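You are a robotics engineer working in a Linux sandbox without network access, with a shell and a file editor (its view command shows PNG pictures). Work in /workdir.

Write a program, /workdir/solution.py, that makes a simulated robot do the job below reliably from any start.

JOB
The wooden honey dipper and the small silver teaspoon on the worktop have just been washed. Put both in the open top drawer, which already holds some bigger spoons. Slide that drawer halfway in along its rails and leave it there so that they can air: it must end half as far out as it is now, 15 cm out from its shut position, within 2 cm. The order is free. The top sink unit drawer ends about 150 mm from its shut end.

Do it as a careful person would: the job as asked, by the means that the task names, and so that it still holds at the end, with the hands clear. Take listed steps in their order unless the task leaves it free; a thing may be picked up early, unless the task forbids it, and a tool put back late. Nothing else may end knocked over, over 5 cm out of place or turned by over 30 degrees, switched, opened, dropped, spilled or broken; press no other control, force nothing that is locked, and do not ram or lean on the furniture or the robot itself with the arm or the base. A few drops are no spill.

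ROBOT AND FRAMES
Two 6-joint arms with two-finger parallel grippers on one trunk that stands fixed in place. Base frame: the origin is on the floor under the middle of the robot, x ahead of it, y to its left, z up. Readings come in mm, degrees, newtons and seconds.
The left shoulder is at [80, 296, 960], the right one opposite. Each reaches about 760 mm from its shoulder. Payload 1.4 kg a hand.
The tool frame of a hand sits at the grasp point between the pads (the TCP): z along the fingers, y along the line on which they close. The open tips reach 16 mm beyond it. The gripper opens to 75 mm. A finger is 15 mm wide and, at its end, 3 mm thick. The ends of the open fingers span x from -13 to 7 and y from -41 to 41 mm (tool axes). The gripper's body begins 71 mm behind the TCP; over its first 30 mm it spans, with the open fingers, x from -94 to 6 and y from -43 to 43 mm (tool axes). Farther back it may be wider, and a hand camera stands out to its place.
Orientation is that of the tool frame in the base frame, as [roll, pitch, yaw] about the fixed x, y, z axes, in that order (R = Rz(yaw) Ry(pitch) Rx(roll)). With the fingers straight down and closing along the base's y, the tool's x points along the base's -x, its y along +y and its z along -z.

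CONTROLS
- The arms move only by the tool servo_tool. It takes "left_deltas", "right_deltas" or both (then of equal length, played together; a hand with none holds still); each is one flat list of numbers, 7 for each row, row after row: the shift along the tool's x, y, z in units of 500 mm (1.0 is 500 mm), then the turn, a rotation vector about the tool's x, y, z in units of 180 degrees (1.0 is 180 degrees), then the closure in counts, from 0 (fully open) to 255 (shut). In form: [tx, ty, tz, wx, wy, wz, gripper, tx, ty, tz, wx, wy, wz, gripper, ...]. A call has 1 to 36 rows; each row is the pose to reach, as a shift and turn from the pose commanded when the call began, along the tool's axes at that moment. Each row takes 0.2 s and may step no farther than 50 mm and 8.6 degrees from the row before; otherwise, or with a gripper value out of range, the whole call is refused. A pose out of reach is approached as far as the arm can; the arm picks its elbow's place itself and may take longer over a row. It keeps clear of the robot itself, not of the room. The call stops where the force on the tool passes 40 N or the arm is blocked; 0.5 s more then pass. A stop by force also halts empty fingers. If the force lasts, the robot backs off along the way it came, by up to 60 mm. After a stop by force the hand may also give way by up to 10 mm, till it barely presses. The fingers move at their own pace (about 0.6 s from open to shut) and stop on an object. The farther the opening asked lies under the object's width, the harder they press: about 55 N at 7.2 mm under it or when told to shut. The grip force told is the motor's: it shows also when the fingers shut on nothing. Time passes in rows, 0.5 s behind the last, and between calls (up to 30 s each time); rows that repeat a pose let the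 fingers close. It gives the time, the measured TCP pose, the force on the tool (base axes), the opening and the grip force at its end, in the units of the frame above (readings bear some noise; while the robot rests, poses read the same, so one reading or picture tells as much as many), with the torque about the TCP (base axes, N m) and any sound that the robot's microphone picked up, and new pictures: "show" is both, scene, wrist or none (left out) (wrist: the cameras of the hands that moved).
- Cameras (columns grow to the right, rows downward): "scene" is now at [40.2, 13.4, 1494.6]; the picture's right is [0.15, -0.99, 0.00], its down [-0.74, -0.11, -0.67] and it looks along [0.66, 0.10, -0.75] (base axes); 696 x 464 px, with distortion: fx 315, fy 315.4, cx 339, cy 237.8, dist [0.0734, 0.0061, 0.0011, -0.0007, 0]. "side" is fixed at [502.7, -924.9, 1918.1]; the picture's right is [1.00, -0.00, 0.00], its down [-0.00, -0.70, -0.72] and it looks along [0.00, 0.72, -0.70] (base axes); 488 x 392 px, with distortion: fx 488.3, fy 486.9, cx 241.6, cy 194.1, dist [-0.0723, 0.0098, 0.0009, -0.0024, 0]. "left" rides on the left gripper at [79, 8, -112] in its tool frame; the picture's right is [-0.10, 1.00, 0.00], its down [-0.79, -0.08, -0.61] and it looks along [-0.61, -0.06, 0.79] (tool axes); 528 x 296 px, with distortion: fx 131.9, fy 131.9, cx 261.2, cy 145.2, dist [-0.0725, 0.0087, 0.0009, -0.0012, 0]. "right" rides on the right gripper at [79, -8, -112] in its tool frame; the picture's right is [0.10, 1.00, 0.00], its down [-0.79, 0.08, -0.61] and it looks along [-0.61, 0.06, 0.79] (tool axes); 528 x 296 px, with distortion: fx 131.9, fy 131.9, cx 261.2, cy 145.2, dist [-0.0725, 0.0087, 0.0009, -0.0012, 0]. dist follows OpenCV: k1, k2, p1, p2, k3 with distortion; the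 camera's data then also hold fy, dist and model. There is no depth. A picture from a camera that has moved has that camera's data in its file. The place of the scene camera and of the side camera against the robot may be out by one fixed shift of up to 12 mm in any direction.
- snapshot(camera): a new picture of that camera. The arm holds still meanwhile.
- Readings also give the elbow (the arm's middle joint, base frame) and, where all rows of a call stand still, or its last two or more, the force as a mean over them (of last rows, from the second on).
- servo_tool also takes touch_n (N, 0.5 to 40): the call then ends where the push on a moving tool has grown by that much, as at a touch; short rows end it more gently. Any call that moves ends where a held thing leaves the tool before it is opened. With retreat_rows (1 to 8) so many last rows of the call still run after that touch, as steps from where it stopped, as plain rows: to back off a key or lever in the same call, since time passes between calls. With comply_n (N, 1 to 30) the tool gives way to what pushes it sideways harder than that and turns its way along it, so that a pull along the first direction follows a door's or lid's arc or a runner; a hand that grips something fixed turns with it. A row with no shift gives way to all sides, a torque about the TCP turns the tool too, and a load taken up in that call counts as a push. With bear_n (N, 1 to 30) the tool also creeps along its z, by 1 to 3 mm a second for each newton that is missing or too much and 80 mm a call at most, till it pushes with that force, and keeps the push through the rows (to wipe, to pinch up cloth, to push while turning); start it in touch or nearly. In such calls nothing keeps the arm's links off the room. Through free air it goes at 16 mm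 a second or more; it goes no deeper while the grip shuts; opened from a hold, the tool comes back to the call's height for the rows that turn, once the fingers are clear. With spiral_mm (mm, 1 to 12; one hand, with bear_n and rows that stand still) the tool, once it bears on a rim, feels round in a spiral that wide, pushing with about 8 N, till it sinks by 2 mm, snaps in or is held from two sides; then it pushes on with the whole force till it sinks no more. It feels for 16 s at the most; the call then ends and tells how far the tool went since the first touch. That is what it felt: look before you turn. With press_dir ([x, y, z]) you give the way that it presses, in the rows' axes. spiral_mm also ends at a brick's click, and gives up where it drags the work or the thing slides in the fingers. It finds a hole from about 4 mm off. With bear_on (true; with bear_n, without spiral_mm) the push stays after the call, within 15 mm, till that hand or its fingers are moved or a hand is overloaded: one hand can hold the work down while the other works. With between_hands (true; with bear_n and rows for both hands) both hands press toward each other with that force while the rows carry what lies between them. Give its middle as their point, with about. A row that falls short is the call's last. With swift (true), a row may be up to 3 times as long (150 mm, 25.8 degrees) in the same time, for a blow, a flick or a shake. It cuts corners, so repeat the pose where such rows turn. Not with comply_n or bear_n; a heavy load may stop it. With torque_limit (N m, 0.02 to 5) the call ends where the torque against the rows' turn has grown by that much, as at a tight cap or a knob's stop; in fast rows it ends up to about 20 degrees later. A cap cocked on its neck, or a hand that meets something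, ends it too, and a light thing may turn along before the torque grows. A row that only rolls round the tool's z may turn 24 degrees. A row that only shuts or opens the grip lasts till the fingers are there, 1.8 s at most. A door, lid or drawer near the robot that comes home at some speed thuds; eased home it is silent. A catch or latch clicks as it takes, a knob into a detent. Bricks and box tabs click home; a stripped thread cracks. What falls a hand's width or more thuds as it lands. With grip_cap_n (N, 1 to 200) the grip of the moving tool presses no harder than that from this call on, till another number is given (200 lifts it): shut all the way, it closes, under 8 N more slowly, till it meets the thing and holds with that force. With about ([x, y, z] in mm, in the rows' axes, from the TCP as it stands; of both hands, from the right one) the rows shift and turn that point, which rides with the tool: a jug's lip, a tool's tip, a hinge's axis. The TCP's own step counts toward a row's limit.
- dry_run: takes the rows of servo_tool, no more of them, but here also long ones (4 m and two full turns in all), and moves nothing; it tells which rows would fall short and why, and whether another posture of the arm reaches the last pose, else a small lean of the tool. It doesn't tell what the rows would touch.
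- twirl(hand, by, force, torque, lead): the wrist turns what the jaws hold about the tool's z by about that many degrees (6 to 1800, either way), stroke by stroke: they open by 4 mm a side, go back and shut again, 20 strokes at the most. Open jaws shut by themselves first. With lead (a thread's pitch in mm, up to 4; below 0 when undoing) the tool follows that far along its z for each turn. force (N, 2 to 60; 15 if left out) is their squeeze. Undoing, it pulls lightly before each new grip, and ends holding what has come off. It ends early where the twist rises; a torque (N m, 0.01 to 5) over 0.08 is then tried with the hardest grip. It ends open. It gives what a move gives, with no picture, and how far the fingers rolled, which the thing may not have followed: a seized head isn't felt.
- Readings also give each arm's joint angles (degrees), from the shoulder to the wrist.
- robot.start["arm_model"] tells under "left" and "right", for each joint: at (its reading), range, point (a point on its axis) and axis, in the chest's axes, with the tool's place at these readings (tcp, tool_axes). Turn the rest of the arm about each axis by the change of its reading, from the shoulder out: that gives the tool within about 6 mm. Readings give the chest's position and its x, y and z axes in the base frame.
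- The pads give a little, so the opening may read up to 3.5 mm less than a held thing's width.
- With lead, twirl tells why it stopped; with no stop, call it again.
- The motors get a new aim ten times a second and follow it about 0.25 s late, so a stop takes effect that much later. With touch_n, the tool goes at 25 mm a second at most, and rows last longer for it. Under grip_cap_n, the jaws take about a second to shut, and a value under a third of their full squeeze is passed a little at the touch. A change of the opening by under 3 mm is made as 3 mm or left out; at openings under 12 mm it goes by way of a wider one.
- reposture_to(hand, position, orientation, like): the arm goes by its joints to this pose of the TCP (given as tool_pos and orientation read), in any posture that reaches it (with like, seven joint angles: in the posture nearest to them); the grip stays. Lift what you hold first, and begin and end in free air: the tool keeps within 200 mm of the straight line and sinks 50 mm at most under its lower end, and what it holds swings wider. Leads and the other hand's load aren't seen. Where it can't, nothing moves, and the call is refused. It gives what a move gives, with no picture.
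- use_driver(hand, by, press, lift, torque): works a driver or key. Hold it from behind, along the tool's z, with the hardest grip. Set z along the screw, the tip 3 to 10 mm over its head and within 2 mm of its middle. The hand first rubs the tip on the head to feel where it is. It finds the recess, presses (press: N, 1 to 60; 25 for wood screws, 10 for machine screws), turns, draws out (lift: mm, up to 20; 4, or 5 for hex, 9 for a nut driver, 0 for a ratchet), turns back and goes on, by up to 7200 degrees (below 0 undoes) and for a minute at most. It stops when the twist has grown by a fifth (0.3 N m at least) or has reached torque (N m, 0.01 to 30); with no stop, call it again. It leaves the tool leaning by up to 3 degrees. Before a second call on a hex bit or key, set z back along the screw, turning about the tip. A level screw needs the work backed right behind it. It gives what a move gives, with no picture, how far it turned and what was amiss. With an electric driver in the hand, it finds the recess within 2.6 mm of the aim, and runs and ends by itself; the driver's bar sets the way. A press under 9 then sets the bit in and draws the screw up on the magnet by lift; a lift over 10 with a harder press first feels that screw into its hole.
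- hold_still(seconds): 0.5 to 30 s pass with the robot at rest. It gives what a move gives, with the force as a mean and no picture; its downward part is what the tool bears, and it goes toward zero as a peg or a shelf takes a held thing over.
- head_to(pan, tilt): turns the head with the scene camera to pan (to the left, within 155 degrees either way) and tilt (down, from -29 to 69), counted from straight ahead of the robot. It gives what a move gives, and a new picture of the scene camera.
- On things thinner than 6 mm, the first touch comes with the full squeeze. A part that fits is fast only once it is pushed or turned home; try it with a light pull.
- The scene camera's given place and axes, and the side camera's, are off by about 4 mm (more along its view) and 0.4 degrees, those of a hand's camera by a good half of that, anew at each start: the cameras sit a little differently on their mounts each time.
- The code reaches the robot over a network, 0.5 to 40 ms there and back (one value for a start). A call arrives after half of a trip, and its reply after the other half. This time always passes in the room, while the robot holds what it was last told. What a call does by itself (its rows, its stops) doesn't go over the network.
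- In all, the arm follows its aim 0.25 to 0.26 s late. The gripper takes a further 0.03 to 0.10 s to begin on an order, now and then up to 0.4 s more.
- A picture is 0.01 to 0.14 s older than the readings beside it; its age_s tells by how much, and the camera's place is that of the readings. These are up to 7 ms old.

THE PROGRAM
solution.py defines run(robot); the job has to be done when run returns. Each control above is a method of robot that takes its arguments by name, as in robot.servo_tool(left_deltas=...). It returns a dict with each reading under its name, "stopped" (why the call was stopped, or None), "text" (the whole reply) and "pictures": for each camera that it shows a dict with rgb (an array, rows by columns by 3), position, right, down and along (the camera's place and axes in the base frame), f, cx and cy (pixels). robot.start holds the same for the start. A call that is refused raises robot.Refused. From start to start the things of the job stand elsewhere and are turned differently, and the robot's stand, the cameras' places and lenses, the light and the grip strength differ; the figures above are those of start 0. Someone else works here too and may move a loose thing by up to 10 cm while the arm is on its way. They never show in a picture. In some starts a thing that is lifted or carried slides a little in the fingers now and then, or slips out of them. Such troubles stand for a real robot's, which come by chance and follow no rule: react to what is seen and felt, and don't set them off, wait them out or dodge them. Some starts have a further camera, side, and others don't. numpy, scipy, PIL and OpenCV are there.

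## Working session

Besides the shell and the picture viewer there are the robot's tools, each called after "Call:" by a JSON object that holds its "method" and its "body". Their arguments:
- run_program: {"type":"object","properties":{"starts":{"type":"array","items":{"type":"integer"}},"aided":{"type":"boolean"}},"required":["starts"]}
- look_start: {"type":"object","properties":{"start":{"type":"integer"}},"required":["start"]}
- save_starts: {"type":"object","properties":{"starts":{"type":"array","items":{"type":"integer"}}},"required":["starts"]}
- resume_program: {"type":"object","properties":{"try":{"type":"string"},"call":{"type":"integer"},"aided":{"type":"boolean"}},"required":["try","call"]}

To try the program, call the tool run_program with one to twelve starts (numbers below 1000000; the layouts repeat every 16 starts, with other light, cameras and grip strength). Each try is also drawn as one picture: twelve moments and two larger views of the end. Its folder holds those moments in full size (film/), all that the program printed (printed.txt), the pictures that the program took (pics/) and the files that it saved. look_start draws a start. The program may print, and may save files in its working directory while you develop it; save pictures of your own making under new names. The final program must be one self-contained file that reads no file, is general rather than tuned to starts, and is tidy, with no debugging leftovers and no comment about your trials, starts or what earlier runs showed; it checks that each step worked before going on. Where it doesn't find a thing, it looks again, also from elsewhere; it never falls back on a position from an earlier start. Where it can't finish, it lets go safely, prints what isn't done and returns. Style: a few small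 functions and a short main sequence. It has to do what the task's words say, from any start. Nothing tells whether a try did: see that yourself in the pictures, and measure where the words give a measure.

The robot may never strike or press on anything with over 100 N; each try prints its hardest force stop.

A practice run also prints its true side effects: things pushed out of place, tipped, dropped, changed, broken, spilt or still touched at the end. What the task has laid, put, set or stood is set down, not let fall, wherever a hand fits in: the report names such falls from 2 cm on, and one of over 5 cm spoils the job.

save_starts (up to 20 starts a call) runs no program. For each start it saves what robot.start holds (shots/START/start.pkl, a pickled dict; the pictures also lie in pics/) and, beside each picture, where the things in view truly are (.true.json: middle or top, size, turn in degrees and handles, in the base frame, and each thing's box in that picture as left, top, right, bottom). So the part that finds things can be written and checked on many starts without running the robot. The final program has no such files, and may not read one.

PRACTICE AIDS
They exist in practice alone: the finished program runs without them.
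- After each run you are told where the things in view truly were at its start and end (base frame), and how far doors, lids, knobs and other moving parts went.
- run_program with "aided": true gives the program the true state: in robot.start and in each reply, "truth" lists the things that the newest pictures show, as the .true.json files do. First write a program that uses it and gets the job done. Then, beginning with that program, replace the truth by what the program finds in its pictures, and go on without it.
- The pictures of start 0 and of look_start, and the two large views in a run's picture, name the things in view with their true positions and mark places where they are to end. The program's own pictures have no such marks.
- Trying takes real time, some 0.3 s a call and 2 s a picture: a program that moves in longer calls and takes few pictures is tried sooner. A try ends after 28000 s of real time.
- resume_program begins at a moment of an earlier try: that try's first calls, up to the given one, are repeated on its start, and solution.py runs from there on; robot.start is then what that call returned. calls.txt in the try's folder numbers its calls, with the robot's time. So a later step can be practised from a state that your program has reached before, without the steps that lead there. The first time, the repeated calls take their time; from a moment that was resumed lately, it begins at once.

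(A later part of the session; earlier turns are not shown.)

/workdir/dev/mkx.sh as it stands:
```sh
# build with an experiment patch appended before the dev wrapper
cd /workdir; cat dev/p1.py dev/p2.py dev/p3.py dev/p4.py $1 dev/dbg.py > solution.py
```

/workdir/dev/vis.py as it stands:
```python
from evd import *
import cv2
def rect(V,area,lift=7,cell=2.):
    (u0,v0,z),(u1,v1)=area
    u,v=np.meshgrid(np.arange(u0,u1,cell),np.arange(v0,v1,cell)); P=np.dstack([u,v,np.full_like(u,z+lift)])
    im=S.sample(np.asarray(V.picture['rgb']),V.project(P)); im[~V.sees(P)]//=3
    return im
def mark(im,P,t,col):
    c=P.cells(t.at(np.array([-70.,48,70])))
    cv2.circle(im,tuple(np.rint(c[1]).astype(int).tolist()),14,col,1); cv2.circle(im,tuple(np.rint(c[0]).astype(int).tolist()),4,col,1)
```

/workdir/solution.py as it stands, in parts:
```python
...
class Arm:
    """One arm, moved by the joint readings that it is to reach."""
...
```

```bash
cd /workdir && cat dev/p2.py
```

```text
# ---------------------------------------------------------------- the two things, and finding them

class Kind:
    """A slim thing with a head. `profile` lists (place along it, half width, height of its middle line) as it lies;
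    `grips` lists (place along it, cost); `wooden` things are told by their colour, others by their glints."""

    def __init__(self, name, wooden, neck, profile, grips):
        self.name, self.wooden, self.neck, self.profile, self.grips = name, wooden, neck, np.array(profile, float), grips

    def half_width(self, s):
        return np.interp(s, *self.profile.T[[0, 1]])

    def height(self, s):
        return np.interp(s, *self.profile.T[[0, 2]])


DIPPER = Kind('honey dipper', True, 30, [(-70, 4, 4), (28, 4, 10.5), (40, 10, 11.3), (52, 12, 12), (63, 9, 12.7), (70, 4, 13)],
              [(10, 0), (-5, 1), (-25, 5), (-45, 12), (-58, 20), (52, 20)])
TEASPOON = Kind('teaspoon', False, 25, [(-70, 4, 2), (-52, 4, 2), (-20, 3, 7), (15, 2, 12.5), (24, 4, 12), (33, 12, 10),
                                        (46, 14.5, 9), (60, 11, 10), (70, 3, 12)],
                [(-5, 0), (8, 2), (-20, 3), (-40, 14), (-55, 24), (46, 30)])
KINDS = DIPPER, TEASPOON


class Thing:
    """A kind of thing lying with its middle over `spot` (on the surface that bears it), its head towards `heading`."""

    def __init__(self, kind, spot, heading):
        self.kind, self.spot, self.heading = kind, np.array(spot, float), heading

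    def at(self, s):
        return self.spot + np.multiply.outer(s, level(self.heading)) + np.multiply.outer(self.kind.height(s), UP)

    def balls(self):
        """Spheres (x, y, z, radius) along the thing."""
        s = np.array([-66., -50, -35, -20, -5, 10, 25, 40, 52, 62])
        return np.column_stack([self.at(s), np.minimum(self.kind.half_width(s), self.kind.height(s))])

    def gap(self, other):
        """How far the ends of another sighting lie from this one's."""
        return np.linalg.norm(self.balls()[[0, -1], :2] - other.balls()[[0, -1], :2], axis=1).max()


WORKTOP = (-580., EDGE + 1, TOP), (90., 640.)
DRAWER = (-INNER + 2, FACE_INNER + 2, FLOOR), (INNER - 2, 400.)
SINK = (-1100, 372, 800), (-463, BACK, TOP + 5)


class Patch:
    """What a view shows of a level area, seen from straight above: maps of wood, of bold marks and of thin marks.
    The cells in `known` are left out."""
    CELL, LIFT = 2., 7.

    def __init__(self, view, area, known=np.False_):
        (u0, v0, self.z), (u1, v1) = area
        self.eye, self.corner = view.place, np.array([u0, v0])
        u, v = np.meshgrid(np.arange(u0, u1, self.CELL), np.arange(v0, v1, self.CELL))
        points = np.dstack([u, v, np.full_like(u, self.z + self.LIFT)])
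        steep = self.eye[2] - self.z > 0.4 * np.hypot(u - self.eye[0], v - self.eye[1])
        self.seen = view.sees(points) & view.sees(points - self.LIFT * UP) & steep & (box_gaps(points, 7, [SINK]) > 0)
        flat = sample(cv2.GaussianBlur(log_colours(view.picture), (0, 0), 0.5), view.project(points))
        flat = flat[tuple(distance_transform_edt(~self.seen, return_distances=False, return_indices=True))]
        light = flat.mean(2)
        fine = relief(light, 9)
        noise = np.median(np.abs(fine[self.seen])) if self.seen.any() else 0
        bold = cv2.morphologyEx(squash(relief(light, 35), 0.2), cv2.MORPH_CLOSE, cv2.getStructuringElement(cv2.MORPH_ELLIPSE, (5, 5)))
        self.seen &= ~known
        self.wood = squash(np.maximum(cv2.GaussianBlur(relief(flat[..., 0] - flat[..., 2], 35), (0, 0), 0.6), 0), 0.15) * self.seen
        self.bold, self.thin = bold * self.seen, squash(fine, 0.02 + 3.75 * noise) * self.seen

    def signals(self, kind):
        """The maps in which the kind's head and its handle stand out."""
        return (self.wood, self.wood) if kind.wooden else (self.bold * (1 - self.wood), self.thin * (1 - self.wood))

    def cells(self, points):
        """Where points that stand off the surface show in the patch."""
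        scale = (self.eye[2] - self.z - self.LIFT) / (self.eye[2] - points[..., 2:])
        return (self.eye[:2] + (points[..., :2] - self.eye[:2]) * scale - self.corner) / self.CELL


def relief(image, size):
    """How far each cell departs from the median of those round it."""
    coded = (image - np.median(image)) * 100 + 150
    return (coded - cv2.medianBlur(np.clip(coded + 0.5, 0, 255).astype(np.uint8), size)) / 100


def squash(x, half):
    return (x ** 2 / (x ** 2 + half ** 2)).astype(np.float32)


def stencil(kind):
    """Points (along, across, height) of the head, the ring round it, the handle, its sides and the ground farther off."""
    def rows(s, shares, beyond=0):
        return [np.column_stack([s, k * (kind.half_width(s) + beyond), kind.height(s)]) for k in shares]
    head, handle = np.linspace(kind.neck + 5, 66, 7), np.linspace(-67, kind.neck - 8, 16)
    ring = [(s, t, 10) for s, t in ((78, 0), (77, 8), (77, -8), (kind.neck - 4, 11), (kind.neck - 4, -11))]
    behind = [(s, t, 2) for s in (-78, -86) for t in (-3, 0, 3)]
    return [np.concatenate(part) for part in (rows(head, (-.8, -.4, 0, .4, .8)), rows(head, (-1, 1), 8) + [ring],
                                              rows(handle, (-.5, 0, .5)), rows(handle, (-1, 1), 8) + [behind],
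                                              rows(np.linspace(-90, 90, 19), (-1.5, -1, 1, 1.5), 18))]


def likeness(patch, kind, poses):
    """How clearly both the head and the handle stand out at each pose (u, v, heading)."""
    along = level(poses[:, 2])[:, None]
    origin = np.column_stack([poses[:, :2], np.full(len(poses), patch.z)])[:, None]
    means, (bold, thin) = [], patch.signals(kind)
    for part, signal, unseen in zip(stencil(kind), (bold, bold, thin, thin, thin), (0.25, 0.3, 0.15, 0.2, 0.1)):
        points = origin + part[:, :1] * along + part[:, 1:2] * np.cross(UP, along) + part[:, 2:] * UP
        means.append(sample(np.where(patch.seen, signal, np.float32(unseen)), patch.cells(points), unseen).mean(1))
    head, handle = means[0] - means[1], means[2] - means[3]
    return np.minimum(head, handle) + 0.5 * np.maximum(head, handle) - means[4]


def matches(patch, kind, count=16):
    """The places in the patch that look like the kind, as (likeness, Thing), the likest first."""
    signal, found = patch.signals(kind)[0], []
    blobs = cv2.GaussianBlur(signal, (0, 0), 3.5) - cv2.GaussianBlur(signal, (0, 0), 10)
    rows, columns = np.nonzero((blobs == cv2.dilate(blobs, np.ones((9, 9)))) & (blobs > 0.03))
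    for k in np.argsort(-blobs[rows, columns])[:count]:
        head = np.r_[patch.corner + patch.CELL * np.array([columns[k], rows[k]]), 0.]
        for shifts, turns in (((-5, 0, 5), np.arange(0, 360, 4)), (np.arange(-6, 7, 2),) * 2, (np.arange(-1.5, 2, .75),) * 2):
            heads = head + np.column_stack(grid(shifts, shifts, turns))
            poses = heads - 48 * level(heads[:, 2])
            score = likeness(patch, kind, poses)
            head, (u, v, heading) = heads[score.argmax()], poses[score.argmax()]
        found.append((score.max(), Thing(kind, (u, v, patch.z), heading)))
    return sorted(found, key=lambda match: -match[0])


def spot(patch, kind, near=None):
    """The thing of that kind in the patch, or None. A fainter match will do near the place where it is expected; a
    clearer one is needed where the rack's wires may be."""
    found = matches(patch, kind)
    note('  spot', kind.name, patch.z, [(round(float(score), 2), thing.spot[:2], thing.heading) for score, thing in found[:2]])
    for score, thing in found:
        crowded = box_gaps(thing.at(0.), 0, CROWDED) < 0
        if score > (0.35 if near and near.gap(thing) < 40 else 0.72 if crowded else 0.6):
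            return thing


def spread(low, high, z):
    """Points spread over a level rectangle."""
    return np.column_stack(grid(np.linspace(low[0], high[0], 5), np.linspace(low[1], high[1], 4), [z]))


class Floor:
    """How much bare floor the drawer has round each place, from several patches of it."""

    def __init__(self, patches):
        seen = sum(patch.seen for patch in patches)
        marks = sum(np.maximum(cv2.GaussianBlur(patch.thin, (0, 0), 1), patch.wood) * patch.seen for patch in patches)
        self.corner, taken = patches[0].corner, (marks > 0.4 * seen) | (seen == 0)
        self.distance = Patch.CELL * distance_transform_edt(~taken).astype(np.float32)

    def room(self, points):
        return sample(self.distance, (points[..., :2] - self.corner) / Patch.CELL)

    def news(self, view):
        """The patch of the floor in a later view, without what lay there before."""
        return Patch(view, DRAWER, self.distance < 5)

    def add(self, thing):
        rows, columns = np.indices(self.distance.shape)
        cells = np.dstack([self.corner + Patch.CELL * np.dstack([columns, rows]), np.full(rows.shape, FLOOR + 8)])
        self.distance = np.clip(ball_gaps(cells, 2, thing.balls()), 0, self.distance).astype(np.float32)


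# ---------------------------------------------------------------- keeping clear

CROWDED = np.array([[(-200, 447, TOP), (400, BACK, 1040)], [(90, 300, TOP), (400, 447, 1010)],
                    [(-1500, 715, TOP), (400, BACK, 1400)], [(-860, 590, 1060), (-620, 715, 1300)]], float)
TIPS, FINGERS, BODY = slice(0, 4), slice(0, 8), slice(8, None)


def furniture(slid):
    """The boxes that the arm keeps out of. The whole space under the worktop is one of them."""
    cabinets, handle = [(-1500, EDGE, 0), (RIGHT_END, BACK, TOP)], [(-102, slid - 7, 798), (102, slid + FACE, 812)]
    runner = [(-OUTER - 14, slid + FACE_INNER, 750), (-OUTER, BACK, 800)]
    return np.concatenate([[cabinets], solids(slid)[1:], [SINK, handle, runner]])


def hand_balls(width, side):
    """Spheres (x, y, z, radius) that cover the hand, in the tool's axes: tips, fingers, body, motor and camera."""
    finger = [(5, 1.5, 14, 2), (-11, 1.5, 14, 2), (-4, 7, -15, 8), (-14, 12, -38, 13), (-15, 15, -60, 15), (-48, 15, -62, 15), (-80, 15, -64, 15)]
    balls = [(x, s * (width / 2 + y), z, r) for x, y, z, r in finger for s in (-1, 1)]
    balls += [(x, y, -86, 15) for x in (-79, -44, -9) for y in (-34, 34)]
    return np.array(balls + [(-44, 0, -120, 32), (-44, 0, -155, 32), (84, 8 * side, -119, 19), (45, 4 * side, -122, 9)], float)


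def placed(balls, p, axes):
    """The centres of spheres given in the tool's axes, for a batch of tool poses."""
    return p[..., None, :] + balls[:, :3] @ np.swapaxes(axes, -1, -2)


def box_gaps(centres, radii, boxes):
    gaps = np.inf
    for low, high in boxes:
        beyond = np.maximum(low - centres, centres - high)
        gaps = np.minimum(gaps, np.linalg.norm(np.maximum(beyond, 0), axis=-1) + np.minimum(beyond.max(-1), 0))
    return np.nan_to_num(gaps - radii, nan=-99)


def ball_gaps(centres, radii, balls):
    if not len(balls):
        return np.full(centres.shape[:-1], 999.)
    return (np.linalg.norm(centres[..., None, :] - balls[:, :3], axis=-1) - balls[:, 3]).min(-1) - radii


def robot_balls(belief, q, balls):
    """Centres and radii of the spheres of the hand (with what it holds), the wrist and the forearm at the joints q."""
    _, elbow, wrist, root = np.moveaxis(belief.chain(q), -2, 0)
    links = np.stack([root, wrist, (wrist + elbow) / 2, elbow], -2)
    return np.concatenate([placed(balls, *belief.pose(q)), links], -2), np.r_[balls[:, 3], 42, 45, 48, 55]


def free_gaps(belief, q, balls):
    """The least gaps, at the joints q, to the furniture and to where the rack, mug, bottles and tap may stand."""
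    centres, radii = robot_balls(belief, q, balls)
    return box_gaps(centres, radii, furniture(belief.x[Belief.SLID])).min(-1), box_gaps(centres, radii, CROWDED).min(-1)


def plan_route(belief, start, goal, balls, load=None):
    """Joint waypoints to the goal that keep clear of the room, and keep a load (a point in the tool's axes) low over
    the worktop or the drawer, where it comes to no harm if it slips."""
    best, sway = np.linspace(start, goal, 4)[1:3], np.array([10., 12, 16, 16, 16, 16])
    ends = min(free_gaps(belief, np.array([start, goal]), balls)[0].min(), 25)
    for scale in (1, 1, .5, .5, .25):
        vias = np.clip(best + scale * sway * RANDOM.normal(size=(120, 2, 6)) * RANDOM.random((120, 1, 1)), JOINT_LOW, JOINT_HIGH)
        vias[0] = best
        knots = np.concatenate([np.broadcast_to(start, (120, 1, 6)), vias, np.broadcast_to(goal, (120, 1, 6))], 1)
        q = np.linspace(knots[:, :-1], knots[:, 1:], 7, axis=2).reshape(120, -1, 6)
        gap, crowd = free_gaps(belief, q, balls)
        cost = (np.diff(knots, axis=1) ** 2 @ (1, 1, 1, .5, .5, .25)).sum(1) ** 0.5
        cost += (np.maximum(35 - gap, 0) ** 2).mean(1) / 5 + (np.maximum(20 - crowd, 0) ** 2).mean(1) / 10 + 20 * np.maximum(ends - gap.min(1), 0)
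        if load is not None:
            u, v, z = np.moveaxis(placed(load[None], *belief.pose(q))[..., 0, :], -1, 0)
            over_worktop = np.hypot(np.maximum(EDGE + 35 - v, 0), np.maximum(-430 - u, 0))
            over_drawer = np.hypot(np.maximum(np.abs(u) - INNER + 55, 0), np.maximum(FACE_INNER + 50 - v, 0))
            cost += 2 * np.minimum(over_worktop, over_drawer).mean(1) + 0.5 * np.maximum(z - TOP - 55, 0).mean(1)
        i = cost.argmin()
        best = vias[i]
        if load is None and i == 0 and gap[0].min() >= ends and crowd[0].min() > 10:
            break
    if gap[i].min() < min(ends - 3, 12):
        raise Mishap('there is no clear way for the arm')
    return [*best, goal]


def plan_look(belief, camera, targets, start, avoid=()):
    """Joints at which the hand's camera (a hand_view) sees the targets well, unlike the joints in `avoid`."""
    count = 20000
    p = targets.mean(0) * (1, 1, 0) + RANDOM.uniform((-260, -260, TOP + 50), (260, 260, TOP + 190), (count, 3))
    axes = tool_axes(RANDOM.uniform(-180, 180, count), RANDOM.uniform(-35, 40, count), RANDOM.uniform(-35, 35, count))
    q = belief.joints(p, axes)
    fits = (joint_margin(q) > 2) & (q[:, 1] > -20)
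    q, p, axes = q[fits], p[fits], axes[fits]
    gap, crowd = free_gaps(belief, q, hand_balls(75, belief.side))
    fits = (gap > 45) & (crowd > 25) & (np.abs(q[:, 0]) < 100)
    if not fits.any():
        raise Mishap('the hand finds no place to look from')
    q, p, axes = q[fits], p[fits], axes[fits]
    eye = (p + axes @ camera.place)[:, None]
    local = (targets - p[:, None]) @ axes
    seen = camera.shows(local) & in_sight(eye, targets, belief.x[Belief.SLID])
    central = dot(local - camera.place, camera.axes[:, 2]) / np.linalg.norm(targets - eye, axis=-1)
    sharpness = (eye - targets)[..., 2] * 220 ** 2 / np.linalg.norm(targets - eye, axis=-1) ** 3
    score = (seen * np.minimum(central / 0.7, 1) * np.clip(sharpness, 0, 1) ** 0.35).mean(1) - 0.0003 * np.abs(q - start).sum(1)
    for other in avoid:
        score -= 0.3 * np.exp(-((q - other) ** 2 @ (1, .5, .5, .5, 1, .5)) / 45 ** 2)
    return q[score.argmax()]


def plan_park(belief, eye, start):
    """Joints of the folded arm at which it hides least of the worktop and the drawer from the head's camera."""
    swing, lean = grid(np.arange(-140., 61, 10), (-10., 10, 30))
    q = np.column_stack([swing, lean, 100 - 1.2 * lean - 15, np.full((len(lean), 3), (80, 90, 0))])
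    balls = hand_balls(75, belief.side)
    centres, radii = robot_balls(belief, q, balls)
    centres, radii = np.concatenate([centres, belief.chain(q)[:, :2].mean(1, keepdims=True)], 1), np.r_[radii, 50]
    u, v = grid(np.linspace(-480, 200, 12), np.linspace(40, 600, 10))
    rays = np.column_stack([u, v, np.where(v > EDGE, TOP, FLOOR)])[(v > EDGE) | (u > -INNER)] - eye
    rays /= np.linalg.norm(rays, axis=1, keepdims=True)
    hidden = (np.linalg.norm(np.cross((centres - eye)[:, :, None], rays), axis=-1) < radii[:, None] + 25).any(1).mean(1)
    gap, crowd = free_gaps(belief, q, balls)
    return q[np.argmin(1000 * hidden + 0.1 * np.abs(q - start).sum(1) + 1000 * (np.minimum(gap, crowd) < 40))]
```

```bash
cd /workdir && cat dev/p3.py
```

```text
# ---------------------------------------------------------------- choosing where to grip and where to lay down

PINCH = np.array([-2., 0., 8.])
RELEASE_OPENING, HOVER, LOOK = 22., 45., 60.
GRIP_FORCE, ROOM = 25., (16., 36.)
FOLDED = np.array([-60., -10, 100, 80, 90, 0])


def lowest(balls, axes):
    """How far the spheres, given in the tool's axes, reach below the TCP."""
    return (balls[:, 3] - placed(balls, np.zeros(3), axes)[..., 2]).max(-1)


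def raised(p, axes, height):
    """The TCP lifted by that height, on a line halfway between the upright and the fingers' own."""
    way = UP - axes[..., 2]
    return p + height * way / way[..., 2:]


def strain(belief, p, axes):
    """A cost for bringing the tool down to these poses; infinite where the arm can't."""
    margin = np.minimum(*(joint_margin(belief.joints(raised(p, axes, height), axes)) for height in (0, LOOK)))
    return np.where(margin > 0, np.maximum(7 - margin, 0) ** 2 / 8, np.inf)


def shortage(gaps, least, ample):
    """A cost that grows from 0 at an ample gap to 10 at the least one."""
    return 10 * (np.maximum(ample - gaps, 0) / (ample - least)) ** 2


def tightness(gaps, least, ample):
    return np.where(gaps > least, shortage(gaps, least, ample), np.inf)


def cramp(belief, p, axes, floor):
    """A cost for how near the arm comes to the room on its way down to these poses."""
    q = np.stack([belief.joints(raised(p, axes, height), axes) for height in (0, HOVER / 2, HOVER)], 1)
    centres, radii = robot_balls(belief, q, hand_balls(RELEASE_OPENING, belief.side))
    boxes, fingers = furniture(0.), centres[..., FINGERS, :]
    walls = box_gaps(fingers, radii[FINGERS], boxes[1:4]).min((1, 2))
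    edge = np.where(p[:, 2] < TOP, box_gaps(fingers, radii[FINGERS], boxes[:1]).min((1, 2)), 99)
    cost = tightness(np.minimum(walls, edge), 6, 30) + tightness(box_gaps(centres[..., BODY, :], radii[BODY], boxes).min((1, 2)), 4, 25)
    cost += np.maximum(10 - box_gaps(centres, radii, CROWDED).min((1, 2)), 0) / 3
    low = centres[:, 0, :, 2] - radii < FLOOR + 24
    return cost + np.where(low, np.maximum(12 + radii - floor.room(centres[:, 0]), 0), 0).max(-1) / 2


class Grip:
    """The hand on a thing: at the place s along it, with the head ahead of the fingers (way 1) or behind them (-1).
    The hand's heading differs from the thing's by `skew`, which the fingers take out as they close."""

    def __init__(self, kind, s, way, skew, pitch, roll):
        self.kind, self.s, self.way, self.skew, self.pitch, self.roll = kind, s, way, skew, pitch, roll
        slant = np.radians(np.abs(skew))
        self.opening = (28 + 2 * kind.half_width(s) + 20 * np.sin(slant)) / np.cos(slant)
        self.sink = self.opening / 2 * np.sin(np.radians(np.abs(roll)))

    def pose(self, thing):
        """The tool's pose in which its tips, shut on the thing, are just down on the surface under it."""
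        axes = tool_axes(thing.heading + 90 * (1 - self.way) + self.skew, self.pitch, self.roll)
        p, across = thing.at(self.s) + 3 * UP - axes @ PINCH, axes[..., 1]
        height = thing.spot[2] + lowest(hand_balls(0, 1)[TIPS], axes) + self.kind.half_width(self.s) * np.abs(across[..., 2])
        steep = UP - across * across[..., 2:]
        return p + steep * ((height - p[..., 2]) / steep[..., 2])[..., None], axes

    def load(self):
        """The held thing's spheres in the tool's axes."""
        thing = Thing(self.kind, (0, 0, 0), 0.)
        p, axes = Grip(self.kind, self.s, self.way, 0., self.pitch, 0.).pose(thing)
        return np.column_stack([(thing.balls()[:, :3] - p) @ axes, thing.balls()[:, 3]])


def grips(belief, thing, others, floor):
    """The grips that the arm can take on the thing, as (cost, Grip), the best first; `others` are spheres to avoid."""
    skews, pitches, rolls = np.arange(-54., 55, 9), np.arange(-30., 51, 5), np.arange(-60., 61, 5)
    k, *angles = grid(range(len(thing.kind.grips)), (-1, 1), skews, pitches, rolls)
    s, cost = np.array(thing.kind.grips, float)[k].T
    every = Grip(thing.kind, s, *angles)
    p, axes = every.pose(thing)
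    cost = cost + strain(belief, p, axes) + (every.skew / 16) ** 2 + (every.pitch / 25) ** 2 + np.minimum(every.sink ** 2 / 4, 2.5 * every.sink)
    fits = np.nonzero(np.isfinite(cost) & (every.opening < 90) & (every.sink < 19))[0]
    fits = fits[np.argsort(cost[fits])[:2500]]
    if not len(fits):
        return []
    balls = hand_balls(50, belief.side)
    centres = placed(balls, p[fits], axes[fits])
    tips = centres[:, TIPS]
    catches = (tips[..., 1] < EDGE + 6) & (tips[..., 2] < tips[..., 2].min(1, keepdims=True) + 2)
    cost = cost[fits] + cramp(belief, p[fits], axes[fits], floor) + 6 * catches.any(1)
    cost += shortage(ball_gaps(centres, balls[:, 3], others).min(-1), -6, 10)
    return [(cost[i], Grip(thing.kind, s[fits[i]], *(a[fits[i]] for a in angles))) for i in np.argsort(cost) if np.isfinite(cost[i])]


def berths(belief, floor):
    """Places (u, v, heading, cost) in the drawer's open part, not too far from the arm, where a thing has most room."""
    u, v, heading = grid(np.arange(-228., 229, 12), np.arange(90., 271, 20), np.arange(0., 360, 15))
    line = np.column_stack([u, v, u * 0])[:, None] + np.linspace(-62, 62, 9)[:, None] * level(heading)[:, None]
    walls = np.min([INNER - np.abs(line[..., 0]), line[..., 1] - FACE_INNER, EDGE - line[..., 1]], (0, 2)) - 4
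    cost = shortage(np.minimum(floor.room(line).min(1), walls), *ROOM) + 2 * (1 - np.abs(np.sin(np.radians(heading))))
    fits = (walls > ROOM[0]) & (np.linalg.norm(line[:, 4] - belief.foot(), axis=1) < 740)
    return np.column_stack([u, v, heading, cost])[fits][np.argsort(cost[fits])[:900]]


def layings(belief, grip, places, floor):
    """The likelier ways to lay the gripped thing on the places: the index of each one's place, its cost and tool pose."""
    k, tilt, roll = grid(range(len(places)), (-8., 0., 8.), np.arange(-45., 46, 7.5))
    u, v, heading, cost = places[k].T
    axes, load = tool_axes(heading + 90 * (1 - grip.way), grip.pitch + tilt, roll), grip.load()
    p = np.column_stack([u, v, FLOOR + lowest(np.r_[load, hand_balls(6, 1)[TIPS]], axes)])
    p[:, :2] -= (axes @ load[[0, -1], :3].mean(0))[:, :2]
    cost = cost + strain(belief, p, axes) + (tilt / 6) ** 2 + (roll / 18) ** 2
    fits = np.argsort(cost)[:np.clip(np.isfinite(cost).sum(), 1, 2500)]
    cost = cost[fits] + cramp(belief, p[fits], axes[fits], floor)
    return k[fits], np.where(np.isnan(cost), np.inf, cost), p[fits], axes[fits]


def plan_move(belief, thing, others, places, floor):
    """The grip that serves best both to take the thing and to lay it (or None), and what it costs to get it to each place."""
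    best, totals, tried = None, np.full(len(places), np.inf), set()
    for cost, grip in grips(belief, thing, others, floor):
        if cost > totals.min() or len(tried) == 20:
            break
        if (grip.s, grip.way, grip.pitch) not in tried:
            tried.add((grip.s, grip.way, grip.pitch))
            k, more = layings(belief, grip, places, floor)[:2]
            best = grip if cost + more.min() < totals.min() else best
            np.minimum.at(totals, k, cost + more)
    return best, totals


def leaving_room(places, totals):
    """The places, made dearer by what taking them would cost the next thing, whose costs for them are `totals`."""
    wanted = np.argsort(totals)[:200]
    lines = places[:, None, :2] + np.linspace(-60, 60, 7)[:, None] * level(places[:, 2])[:, None, :2]
    gaps = np.array([np.linalg.norm(lines[:, :, None] - line, axis=-1).min((1, 2)) for line in lines[wanted]])
    later = (totals[wanted, None] + shortage(gaps - 10, *ROOM)).min(0)
    return places + np.outer(np.minimum(later, 60), (0, 0, 0, 1))


def plan_push(belief):
    """The tool's pose in which its shut tips touch the drawer's front as found, and can follow it all the way."""
    u, heading, pitch, roll = grid(np.arange(-260., 261, 20), np.arange(30., 151, 10), np.arange(30., 81, 10), (-15., 0., 15.))
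    axes, balls = tool_axes(heading, pitch, roll), hand_balls(0, belief.side)
    tips = placed(balls[TIPS], np.zeros(3), axes)
    p = np.column_stack([u, np.full_like(u, FACE - 2), np.full_like(u, 835)]) - tips[np.arange(len(u)), tips[..., 1].argmax(1)]
    margin = np.min([joint_margin(belief.joints(p + (0, v, 0), axes)) for v in (-50, 70, 190)], 0)
    gap = box_gaps(placed(balls[BODY], p, axes), balls[BODY, 3], furniture(0.)).min(-1)
    cost = tightness(margin, 2, 15) + tightness(gap, 10, 35) + 15 * (1 - axes[:, 1, 2]) + (u / 150) ** 2 + (roll / 15) ** 2 + 99 * (np.abs(u) < 135)
    if not np.isfinite(cost.min()):
        raise Trouble('the drawer is out of reach')
    return p[cost.argmin()], axes[cost.argmin()]
```

```bash
cd /workdir && cat dev/p4.py; cat dev/dbg.py; cat dev/x_drop.py
```

```text
# ---------------------------------------------------------------- moving an arm

class Arm:
    """One arm, moved by the joint readings that it is to reach."""

    def __init__(self, robot, name):
        self.robot, self.name, self.side = robot, name, 1 if name == 'left' else -1
        self.now = Reading(robot.start, name)
        self.aim, self.closure = (self.now.p, self.now.axes), 0.

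    def play(self, poses, **options):
        """Run through poses in the base frame in one call."""
        p0, axes0 = self.aim
        rows = [(*((p - p0) @ axes0 / 500), *(axes0.T @ turn_between(axes0, axes) / 180), self.closure) for p, axes in poses]
        try:
            reply = self.robot.servo_tool(**{self.name + '_deltas': np.ravel(rows).tolist()}, **options)
        except self.robot.Refused as refusal:
            raise Mishap(f'a move of the {self.name} arm was refused ({refusal})')
        self.now = Reading(reply, self.name)
        self.aim = (self.now.p, self.now.axes) if reply['stopped'] or 'out of reach' in reply['text'] else poses[-1]
        if 'out of reach' in reply['text']: note('  SHORT', [l for l in reply['text'].split('\n') if 'out of reach' in l], self.now.q)
        if reply['stopped']:
            self.now = Reading(self.robot.hold_still(seconds=1.), self.name)
            raise Mishap(f"the {self.name} arm was stopped ({reply['stopped']})")

    def aimed(self):
        """The joint angles of the commanded pose."""
        q = inverse(*self.aim, self.side)
        return self.now.q if np.isnan(q).any() else q

    def follow(self, waypoints, step=40.):
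        """Go through joint waypoints in rows of at most `step` mm."""
        knots = np.array([self.aimed(), *np.clip(waypoints, JOINT_LOW - 3.5, JOINT_HIGH + 3.5)])
        if np.isnan(knots).any():
            raise Mishap(f'a pose is out of the reach of the {self.name} arm')
        q = np.concatenate([np.linspace(a, b, 60) for a, b in zip(knots, knots[1:])])
        p, axes, _ = forward(q, self.side)
        turned = np.degrees(Rotation.from_matrix(axes[1:] @ np.swapaxes(axes[:-1], 1, 2)).magnitude())
        way = np.r_[0, np.cumsum(np.maximum(np.linalg.norm(np.diff(p, axis=0), axis=1) / step, turned / min(7, step / 4)))]
        marks = np.r_[np.linspace(0, way[-1], int(way[-1]) + 2)[1:], way[-1]]
        poses = list(zip(*forward(np.column_stack([np.interp(marks, way, joint) for joint in q.T]), self.side)[:2]))
        for first in range(0, len(poses), 36):
            self.play(poses[first:first + 36])

    def nudge(self, q, step):
        """Go the short way to the joint readings q, aiming off by as much as the soft joints now fall short."""
        self.follow([q + self.aimed() - self.now.q], step)

    def open_to(self, width):
        """Set the opening for the following moves."""
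        self.closure = float(np.clip(255 * (1 - width / 75), 0, 255))

    def work_fingers(self, width):
        self.open_to(width)
        self.play([self.aim] * (4 if width else 8), grip_cap_n=GRIP_FORCE)

    def holds(self):
        return self.closure == 255 and 0.7 < self.now.width < 32

    def rise(self):
        """Lift the hand from where it starts to above the worktop's level."""
        low, high = (inverse(np.r_[self.now.p[:2], z], self.now.axes, self.side) for z in (TOP + 30, TOP + 105))
        self.follow([low, np.minimum(high, JOINT_HIGH - 3)])


# ---------------------------------------------------------------- the job

class Job:
    """What is known of the room, and the steps of the work."""

    def __init__(self, robot):
        self.robot, self.arms = robot, [Arm(robot, 'left'), Arm(robot, 'right')]
        self.things, self.looked_from, self.taken_at = {}, [], {}

    def find_unit(self):
        """Find the sink unit, and give the picking to the arm that is nearer to the free part of its worktop."""
        picture = self.robot.start['pictures']['scene']
        for arm in self.arms:
            arm.rise()
        for pan in (None, 0., 45., -45., 90.):
            if pan is not None:
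                picture = self.robot.head_to(pan=pan, tilt=48.)['pictures']['scene']
            beliefs = [Belief(guess) for guess in guess_unit(picture)]
            fits = [belief.learn(picture)[1].sum() for belief in beliefs]
            note('unit', np.round(fits))
            if max(fits) > 55:
                break
        else:
            raise Trouble('the sink unit is not to be seen')
        self.belief, self.eye = beliefs[np.argmax(fits)], camera_pose(picture)[0]
        self.arm, self.other = self.arms[::1 if self.belief.to_base(np.array([-280., 400, 0]))[0][1] > 0 else -1]
        self.belief.side = self.arm.side
        self.camera = hand_view(self.robot.start['pictures'][self.arm.name], Reading(self.robot.start, self.arm.name))
        self.other.follow([FOLDED])

    def go(self, q):
        """Take the working arm, with what it holds, through free air to the joints q."""
        if self.arm.holds():
            balls = np.r_[hand_balls(10, self.arm.side), self.grip.load()]
            self.arm.follow(plan_route(self.belief, self.arm.now.q, q, balls, PINCH), 25.)
        else:
            self.arm.follow(plan_route(self.belief, self.arm.now.q, q, hand_balls(self.arm.now.width, self.arm.side)))
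            if self.arm.now.width < 70:
                self.arm.work_fingers(75)

    def park(self):
        self.go(plan_park(self.belief, self.belief.to_unit(self.eye)[0], self.arm.now.q))

    def learn(self, picture, hand=None):
        """Take in the picture if the unit's edges fit it well. Gives its View and whether they did."""
        belief = self.belief.copy()
        fit = belief.learn(picture, hand)[1]
        note('learn', len(fit), round(fit.mean(), 2), belief.x[3:4], belief.x[10:16])
        if fit.mean() > 0.38:
            self.belief = belief
        return self.belief.view(picture, hand), fit.mean() > 0.38

    def head_look(self, target):
        way = self.belief.to_base(np.array(target, float))[0] - self.eye
        tilt = np.degrees(np.arctan2(-way[2], np.hypot(*way[:2])))
        return self.learn(self.robot.head_to(pan=float(bearing(way)), tilt=float(min(tilt, 68)))['pictures']['scene'])

    def overview(self):
        """Move the working arm out of the way and look at the worktop and the drawer with the head."""
        self.park()
        return self.head_look((-130, 280, 880))[0]

    def hand_look(self, targets=None):
        """A picture from the hand, from a new place that shows the targets, or else from where it is."""
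        if targets is not None:
            self.looked_from.append(plan_look(self.belief, self.camera, targets, self.arm.now.q, self.looked_from))
            self.go(self.looked_from[-1])
        return self.learn(self.robot.snapshot(camera=self.arm.name)['pictures'][self.arm.name], self.arm.now)

    def survey(self):
        """Find the things, learn how the hand truly stands from the drawer's edges, and map the drawer's floor."""
        view = self.overview()
        self.things = {kind: spot(Patch(view, WORKTOP), kind) for kind in KINDS}
        patches = [Patch(view, DRAWER)]
        for _ in range(7):
            view, fitted = self.hand_look(spread((-250, 60), (100, 290), FLOOR + 40))
            patches += [Patch(view, DRAWER)] * int(fitted)
            if len(patches) == 4:
                self.floor = Floor(patches)
                return
        raise Trouble("the hand's camera doesn't make out the drawer")

    def search(self, kind):
        """Look for the kind with the head and then from several places with the hand; in the drawer too, if it has
        been in the hand."""
        worktop, drawer = spread((-480, 310), (-60, 560), TOP + 2), spread((-230, 70), (200, 290), FLOOR + 2)
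        carried = kind in self.taken_at
        for targets in (None, drawer, worktop, drawer, worktop) if carried else (None, worktop, worktop, worktop):
            view = self.overview() if targets is None else self.hand_look(targets)[0]
            thing = spot(Patch(view, WORKTOP), kind) or carried and spot(self.floor.news(view), kind)
            if thing:
                return thing
        raise Trouble(f'the {kind.name} is not to be seen')

    def choose_grip(self, thing):
        """The grip for the thing, and the places for it that leave room for the one after it."""
        others = [other for other in self.things.values() if other and other.spot[2] == TOP]
        places = berths(self.belief, self.floor)
        for other in others:
            places = leaving_room(places, plan_move(self.belief, other, (), places, self.floor)[1])
        grip, totals = plan_move(self.belief, thing, np.reshape([other.balls() for other in others], (-1, 4)), places, self.floor)
        if grip is None:
            raise Trouble(f'the {thing.kind.name} is out of reach')
        note('grip', thing.kind.name, thing.spot, thing.heading, round(totals.min(), 1), {k: round(v) for k, v in vars(grip).items() if k != 'kind'})
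        return grip, places

    def hover(self, thing):
        """Bring the open hand over the thing and look at it afresh, until it lies where the grip was chosen for."""
        for _ in range(4):
            self.grip, self.places = self.choose_grip(thing)
            p, axes = self.grip.pose(thing)
            self.go(self.belief.joints(raised(p, axes, LOOK), axes))
            seen = spot(Patch(self.hand_look()[0], WORKTOP), thing.kind, thing)
            if seen is None:
                break
            note('seen', seen.spot, seen.heading)
            if thing.gap(seen) < 15 and joint_margin(self.belief.joints(*self.grip.pose(seen))) > -2:
                return seen
            thing = seen
        raise Mishap(f'the {thing.kind.name} is no longer where it was seen')

    def lower(self, p, axes, press):
        """Bring the tool down to the pose, and on until it is aimed `press` mm below it."""
        for height in (30, 15, 7, 2, -2, -4, -4, -4, -6):
            now, aim = (self.belief.pose(q)[0][2] - p[2] for q in (self.arm.now.q, self.arm.aimed()))
            if aim < -press:
                return
            self.arm.nudge(self.belief.joints(raised(p, axes, max(height, now - aim - press - 2)), axes), 10.)
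            note('  lower', height, self.belief.pose(self.arm.now.q)[0] - p, round(self.belief.pose(self.arm.aimed())[0][2] - p[2], 1))

    def lift(self):
        p, axes = self.belief.pose(self.arm.now.q)
        self.arm.follow([self.belief.joints(raised(p, axes, height), axes) for height in (15, HOVER + 5)], 12.)

    def check_hold(self):
        note('width', self.arm.now.width)
        if not self.arm.holds():
            raise Mishap(f'the {self.grip.kind.name} is not in the hand')

    def pick(self, thing):
        thing = self.hover(thing)
        pose = self.grip.pose(thing)
        self.arm.open_to(self.grip.opening)
        self.lower(*pose, 11.)
        self.arm.work_fingers(0)
        self.check_hold()
        self.taken_at[thing.kind] = pose
        self.lift()
        self.check_hold()

    def set_down(self, p, axes):
        """Carry the gripped thing to the tool's pose, and let go of it there."""
        self.go(self.belief.joints(raised(p, axes, HOVER), axes))
        self.check_hold()
        self.lower(p, axes, 2.)
        self.check_hold()
        self.arm.work_fingers(self.arm.now.width + 16)
        self.lift()

    def lay(self):
        """Lay the gripped thing in the drawer. Gives it as it is then seen, or else as the hand left it."""
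        k, cost, p, axes = layings(self.belief, self.grip, self.places, self.floor)
        i = cost.argmin()
        if np.isinf(cost[i]):
            raise Trouble(f'the drawer has no place for the {self.grip.kind.name}')
        u, v, heading, _ = self.places[k[i]]
        self.places[np.linalg.norm(self.places[:, :2] - (u, v), axis=1) < 30, 3] += 10  # another try goes elsewhere
        note('lay', round(cost[i], 1), (u, v, heading), self.belief.joints(p[i], axes[i]))
        self.set_down(p[i], axes[i])
        laid = Thing(self.grip.kind, (u, v, FLOOR), heading)
        return spot(self.floor.news(self.hand_look()[0]), laid.kind, laid) or laid

    def stow(self, kind):
        """Put the kind into the drawer, unless it already lies there."""
        thing = self.things.pop(kind, None)
        if not self.arm.holds():
            thing = thing or self.search(kind)
            if thing.spot[2] == TOP:
                self.pick(thing)
        self.things[kind] = self.lay() if self.arm.holds() else thing
        self.floor.add(self.things[kind])

    def left_over(self):
        """The kinds that the head still sees on the worktop."""
        patch = Patch(self.overview(), WORKTOP)
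        seen = {kind: thing for kind in KINDS if (thing := spot(patch, kind))}
        self.things.update(seen)
        return list(seen)

    def measure_drawer(self, expected):
        """How far the drawer has been pushed in, from a head picture."""
        for target in ((0, 150, 850), (-60, 200, 800), (60, 100, 850)):
            self.belief.expect_slid(expected)
            if self.head_look(target)[1]:
                note('slid', round(expected, 1), round(self.belief.x[Belief.SLID], 1))
                return self.belief.x[Belief.SLID]
        raise Trouble("the drawer can't be made out")

    def slide_drawer(self):
        """Push the drawer's front with the free hand's shut tips, in ever shorter strokes, each measured by sight."""
        arm, rough, wanted = self.other, Belief(self.belief.x[Belief.UNIT], self.other.side), FOUND_OUT - WANTED_OUT
        p, axes = plan_push(rough)
        note('push', p, axes[:, 2], rough.joints(p, axes))

        def stroke(length, step):
            start = rough.pose(arm.aimed())[0][1] - p[1]
            arm.follow([rough.joints(p + (0, start + v, 0), axes) for v in np.linspace(0, length, 6)[1:]], step)
        self.park()
        slid = rough.x[Belief.SLID] = self.belief.x[Belief.SLID]
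        arm.open_to(0)
        arm.follow(plan_route(rough, arm.now.q, rough.joints(p + (0, slid - 50, 0), axes), hand_balls(75, arm.side)))
        more = 40 + 0.8 * (wanted - slid)
        for _ in range(10):
            stroke(more, 8.)
            slid = self.measure_drawer(max(slid, rough.pose(arm.now.q)[0][1] - p[1]))
            more = 0.9 * (wanted - slid)
            if more < 3:
                break
        stroke(-90, 15.)
        rough.x[Belief.SLID] = slid
        arm.follow(plan_route(rough, arm.now.q, FOLDED, hand_balls(0, arm.side)))
        out = FOUND_OUT - self.measure_drawer(slid)
        if abs(out - WANTED_OUT) > 12:
            raise (Mishap if out > WANTED_OUT else Trouble)(f'the drawer stands {out:.0f} mm out')
        print(f'The drawer stands {out:.0f} mm out.')

    def recover(self):
        """After a mishap, free an empty hand of what is between its fingers, and lift it off what is under it."""
        with contextlib.suppress(Mishap):
            if self.arm.closure == 255 and not self.arm.holds():
                self.arm.work_fingers(RELEASE_OPENING)
            p = self.belief.pose(self.arm.now.q)[0]
            if p[2] < (TOP if p[1] > EDGE - 20 else FLOOR) + HOVER:
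                self.lift()

    def let_go(self):
        """Put back what the hand still holds, and take the hand out of the way."""
        with contextlib.suppress(Trouble):
            if self.arm.holds():
                self.set_down(*self.taken_at[self.grip.kind])
            self.park()

    def persist(self, step, *details):
        """Do the step, and again after mishaps. Where it can't be done, let go and say why."""
        for tries_left in reversed(range(8)):
            try:
                return step(*details)
            except Trouble as trouble:
                note('TROUBLE', trouble)
                self.recover()
                if not (tries_left and isinstance(trouble, Mishap)):
                    self.let_go()
                    return print('Not done:', trouble)


def run(robot):
    job = Job(robot)
    try:
        job.find_unit()
        job.survey()
    except Trouble as trouble:
        return print('Nothing is done:', trouble)
    for kind in KINDS:
        job.persist(job.stow, kind)
    for kind in job.persist(job.left_over) or ():
        job.persist(job.stow, kind)
    job.persist(job.slide_drawer)


# ---------------------------------------------------------------- development only
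import pickle, builtins, traceback, time
LOG = []
NOTES = []
def note(*a):
    NOTES.append(f'[{len(LOG)-1}] '+' '.join(str(x) for x in a).replace('np.float64','').replace('np.int64','').replace('array',''))
class Spy:
    def __init__(s, robot):
        s._r = robot; s.start = robot.start; s.Refused = robot.Refused; LOG.append(('start', {}, robot.start))
    def __getattr__(s, k):
        f = getattr(s._r, k)
        def g(**kw):
            r = f(**kw); LOG.append((k, kw, r))
            if r.get('stopped'): note('  STOP call', len(LOG) - 1, r['stopped'])
            return r
        return g
_run = run
def run(robot):
    np.set_printoptions(precision=1, suppress=True, linewidth=200)
    try:
        _run(Spy(robot))
    except Exception:
        note(traceback.format_exc()); print(traceback.format_exc()[-500:])
    finally:
        pickle.dump(LOG, open('log.pkl', 'wb')); open('notes.txt', 'w').write('\n'.join(NOTES) + '\n')

_lay = Job.lay
DROPPED = set()
def lay(self):
    kind = self.grip.kind
    if kind in DROPPED: return _lay(self)
    DROPPED.add(kind)
    k, cost, p, axes = layings(self.belief, self.grip, self.places, self.floor)
    i = cost.argmin()
    self.go(self.belief.joints(raised(p[i], axes[i], 220), axes[i]))
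    self.arm.work_fingers(40)
    raise Mishap('dropped on purpose')
Job.lay = lay
def stow(self, kind):
    thing = self.things.pop(kind, None)
    if not self.arm.holds():
        thing = thing or self.search(kind)
        if True:
            self.pick(thing)
    self.things[kind] = self.lay() if self.arm.holds() else thing
    self.floor.add(self.things[kind])
Job.stow = stow
```

```bash
cd /workdir && (python3 dev/tpl.py > /tmp/tpl.out 2>&1 &) ; ls; ls runs 2>/dev/null | tail -15; cat dev/sum.py; D=$(ls -d */014_start55 014_start55 2>/dev/null | head -1); echo $D; cat $D/calls.txt | head -40; cat $D/notes.txt | head -40
```

```text
dev
pics
runs
shots
solution.py
start0
view
012_start11
013_start11
013_start13
014_start32
014_start33
014_start34
014_start37
014_start38
014_start39
014_start41
014_start49
014_start50
014_start55
014_start57
014_start71
"""one compact line-set per run from notes.txt"""
import sys,re,glob
for pat in sys.argv[1:]:
  for d in sorted(glob.glob(f'/workdir/runs/{pat}'),key=lambda d:int(d.split('start')[-1])):
    out=d.split('/')[-1]+':'; low=None
    for l in open(d+'/notes.txt'):
        m=re.match(r'\[(\d+)\] +(\w+) ?(.*)',l)
        if not m:
            if 'Error' in l: out+=' '+l.strip()
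            continue
        i,k,r=m.groups(); n=[float(x) for x in re.findall(r'-?\d+\.?\d*',r)]
        if k!='lower' and low: out+=f' z{low[3]:.0f}/{low[4]:.0f}'; low=None
        if k=='grip': out+=f"\n  [{i}] {r[:3]} ({n[0]:.0f},{n[1]:.0f},{n[3]:.0f}) c{n[4]:.0f} s{n[5]:.0f} k{n[7]:.0f} p{n[8]:.0f} r{n[9]:.0f}"
        elif k=='spot': 
            a=re.findall(r'-?\d+\.?\d*',r); out+=f" {r[0]}{'W' if n[0]>900 else 'D'}{n[1] if len(n)>1 else 0:.2f}"
        elif k=='seen': out+=f' >({n[0]:.0f},{n[1]:.0f},{n[3]:.0f})'
        elif k=='lower': low=n
        elif k=='width': out+=f' w{n[0]:.1f}'
        elif k=='lay': out+=f' lay c{n[0]:.0f} ({n[1]:.0f},{n[2]:.0f},{n[3]:.0f})'
        elif k=='TROUBLE': out+=f" !![{i}] "+re.sub(r'stopped in |\(left hand\): |; the commanded.*|the (left|right) arm was stopped |\(the readings.*','',r)[:70]
        elif k=='SHORT': out+=f' SHORT[{i}]'
        elif k=='learn' and n[1]<.5: out+=f' fit{n[1]}'
        elif k=='push': out+='\n  push'
        elif k=='slid': out+=f' {n[1]:.0f}'
        elif k=='Traceback': out+=' TRACEBACK'
    print(out)
runs/014_start55
1 1.6 s servo_tool
2 3.1 s servo_tool
3 7.5 s servo_tool
4 9.1 s servo_tool
5 10.2 s head_to
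6 16.2 s servo_tool
7 16.2 s snapshot
8 23.2 s servo_tool
9 23.3 s snapshot
10 25.2 s servo_tool
11 25.2 s snapshot
12 35.4 s servo_tool
13 35.4 s snapshot
14 38.7 s servo_tool
15 39.8 s head_to
16 46.4 s servo_tool
17 53.8 s servo_tool
18 53.8 s snapshot
19 55.4 s servo_tool
20 56.8 s servo_tool
21 57.9 s servo_tool
22 58.8 s servo_tool
23 59.8 s servo_tool
24 60.7 s servo_tool
25 61.7 s servo_tool
26 65.0 s servo_tool
27 67.2 s servo_tool
28 68.7 s hold_still
29 70.2 s servo_tool
30 72.6 s servo_tool
31 74.4 s servo_tool
32 75.4 s head_to
33 83.2 s servo_tool
34 83.2 s snapshot
35 85.0 s servo_tool
36 86.2 s servo_tool
37 87.1 s servo_tool
38 88.0 s servo_tool
39 89.0 s servo_tool
40 89.9 s servo_tool
[2] unit [92. 92. 92. 92. 38. 38.]
[5] learn 135 0.81 [-0.9] [0. 0. 0. 0. 0. 0.]
[5]   spot honey dipper 910.0 [(0.98, ([-177.1,  407.2]), (263.25)), (0.64, ([-177.7,  397.6]), (86.75))]
[5]   spot teaspoon 910.0 [(0.97, ([-353.2,  378. ]), (13.25)), (0.59, ([-349.8,  378.1]), (201.25))]
[7] learn 57 0.7 [-0.8] [ 0.  -0.5  0.1  0.3 -1.7 -0.3]
[9] learn 88 0.67 [-1.3] [-0.5 -0.3  0.4 -0.9 -2.4 -0.8]
[11] learn 92 0.61 [-0.8] [-0.4 -0.2  0.4 -1.3 -2.4 -0.5]
[11] grip honey dipper [-177.1  407.2  910. ] 263.25 33.6 {'s': 10, 'way': -1, 'skew': -18, 'pitch': 50, 'roll': -15, 'opening': 44, 'drop': 6}
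[13] learn 42 0.56 [-0.7] [-0.2 -0.3  0.5 -1.4 -2.4 -0.3]
[13]   spot honey dipper 910.0 [(0.31, ([-117.1,  395.3]), (304.0)), (0.22, ([-113.9,  394.2]), (139.25))]
[13] TROUBLE the honey dipper is no longer where it was seen
[15] learn 135 0.78 [-0.8] [-0.2 -0.3  0.5 -1.4 -2.4 -0.3]
[15]   spot honey dipper 910.0 [(0.9, ([-106.2,  402.2]), (306.75)), (0.72, ([-105.9,  402.5]), (135.25))]
[15] TROUBLE the honey dipper is out of reach
[16] grip teaspoon [-353.2  378.   910. ] 13.25 8.3 {'s': -5, 'way': 1, 'skew': 0, 'pitch': 35, 'roll': 0, 'opening': 33, 'drop': 0}
[18] learn 48 0.78 [-0.9] [-0.2 -0.3  0.5 -1.4 -2.4 -0.2]
[18]   spot teaspoon 910.0 [(0.95, ([-356.1,  378.4]), (11.25)), (0.48, ([-359.8,  378.5]), (190.75))]
[18] seen [-356.1  378.4  910. ] 11.25
[19]   lower 30 [-10.1  -1.9  39.8] 34.2
[20]   lower 15 [-4.4  1.8 16.7] 9.3
[21]   lower 7 [-0.6 -2.4  6.4] -0.4
[22]   lower 2 [-0.1 -1.8 -0.9] -4.8
[23]   lower -2 [ 1.6  0.8 -0.9] -5.9
[24]   lower -4 [ 1.3  0.3 -2.9] -8.9
[25]   lower -4 [ 0.   1.1 -3.5] -10.0
[26] width 5.9
[27]   STOP call 27 stopped in row 6 (left hand): the held thing left the tool; the commanded pose is now the measured one
[28] TROUBLE the left arm was stopped (stopped in row 6 (left hand): the held thing left the tool; the commanded pose is now the measured one)
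[32] learn 135 0.83 [-0.9] [-0.2 -0.3  0.5 -1.4 -2.4 -0.2]
[32]   spot teaspoon 910.0 [(0.97, ([-375.8,  374.4]), (12.75)), (0.62, ([-370.8,  374.1]), (198.0))]
[32] grip teaspoon [-375.8  374.4  910. ] 12.75 8.3 {'s': -5, 'way': 1, 'skew': 0, 'pitch': 35, 'roll': 0, 'opening': 33, 'drop': 0}
[34] learn 43 0.74 [-1.] [-0.2 -0.3  0.5 -1.4 -2.5 -0.2]
[34]   spot teaspoon 910.0 [(0.94, ([-377.3,  374.1]), (11.25)), (0.48, ([-377.3,  372.1]), (186.75))]
[34] seen [-377.3  374.1  910. ] 11.25
[35]   lower 30 [-9.7 -1.8 29.3] 23.4
[36]   lower 15 [-2.5 -0.6 16.2] 9.0
[37]   lower 7 [-2.6 -0.8  7.2] -0.2
[38]   lower 2 [ 0.3 -0.3  0.5] -5.4
[39]   lower -2 [ 0.2  0.9 -2.5] -7.9
[40]   lower -4 [ 0.8  0.2 -2.5] -9.4
```

```bash
cd /workdir && cat > dev/x_resume.py <<'EOF'


_run0 = run
def run(robot):
    pics = robot.start.setdefault('pictures', {})
    for c in ('scene', 'left', 'right'):
        pics[c] = robot.snapshot(camera=c)['pictures'][c]
    _run0(robot)
Arm.rise = lambda self: None
EOF
sh dev/mkx.sh dev/x_resume.py; tail -5 solution.py
```

```text
        _run(Spy(robot))
    except Exception:
        note(traceback.format_exc()); print(traceback.format_exc()[-500:])
    finally:
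        pickle.dump(LOG, open('log.pkl', 'wb')); open('notes.txt', 'w').write('\n'.join(NOTES) + '\n')
```

Call:
{"method": "resume_program", "body": {"try": "014_start55", "call": 15, "aided": true}}

```text
start 55: the program ran to its end; ended at 558 s after 203 calls; force stops 0; side effects: none; picture: runs/015_start55/film.png
truly, at the start (base frame, mm): honey dipper middle [701.0, 132.0, 922.0], turned -142.0 degrees; top sink unit drawer inside top [756.0, -62.0, 768.0], turned -45.0 degrees; teaspoon middle [559.0, 237.0, 917.0], turned -32.0 degrees; top sink unit drawer middle [709.0, -109.0, 787.0], slid to 300.0 (shut 0.0, open 475.0); spoon middle [537.0, 0.0, 776.0], turned 48.0 degrees; spoon middle [587.0, -35.0, 776.0], turned 43.0 degrees
truly, at the end (base frame, mm): honey dipper middle [774.0, 74.0, 920.0], turned -118.0 degrees; top sink unit drawer inside top [862.0, 44.0, 768.0], turned -45.0 degrees; teaspoon middle [729.0, -12.0, 775.0], turned -102.0 degrees; top sink unit drawer middle [815.0, -3.0, 787.0], slid to 150.4 (shut 0.0, open 475.0); tap spout middle [566.0, 778.0, 1182.0], turned to 0.0 degrees (shut 0.0, open 60.0); tap lever middle [663.0, 791.0, 982.0], turned to 0.0 degrees (shut 0.0, open 40.0); washing-up liquid middle [895.0, 544.0, 1019.0], turned -45.0 degrees; cap of the washing-up liquid middle [895.0, 544.0, 1126.0], turned -45.0 degrees
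truly, parts that move: top sink unit drawer slides from 0 (shut) to 475 (open) mm: 300 at the start, 150.4 to 300 on the way, 150.4 at the end; second sink unit drawer slides from 0 (shut) to 475 (open) mm: 0 at the start, 0 to 0 on the way, 0 at the end; tap spout turns from 0 (shut) to 60 (open) degrees: 0 at the start, 0 to 0 on the way, 0 at the end; tap lever turns from 0 (shut) to 40 (open) degrees: 0 at the start, 0 to 0 on the way, 0 at the end; spray bottle trigger turns from 0 (shut) to 20 (open) degrees: -0 at the start, -0 to -0 on the way, -0 at the end
Not done: the honey dipper is not in the hand
Not done: the honey dipper is out of reach
The drawer stands 151 mm out.
```

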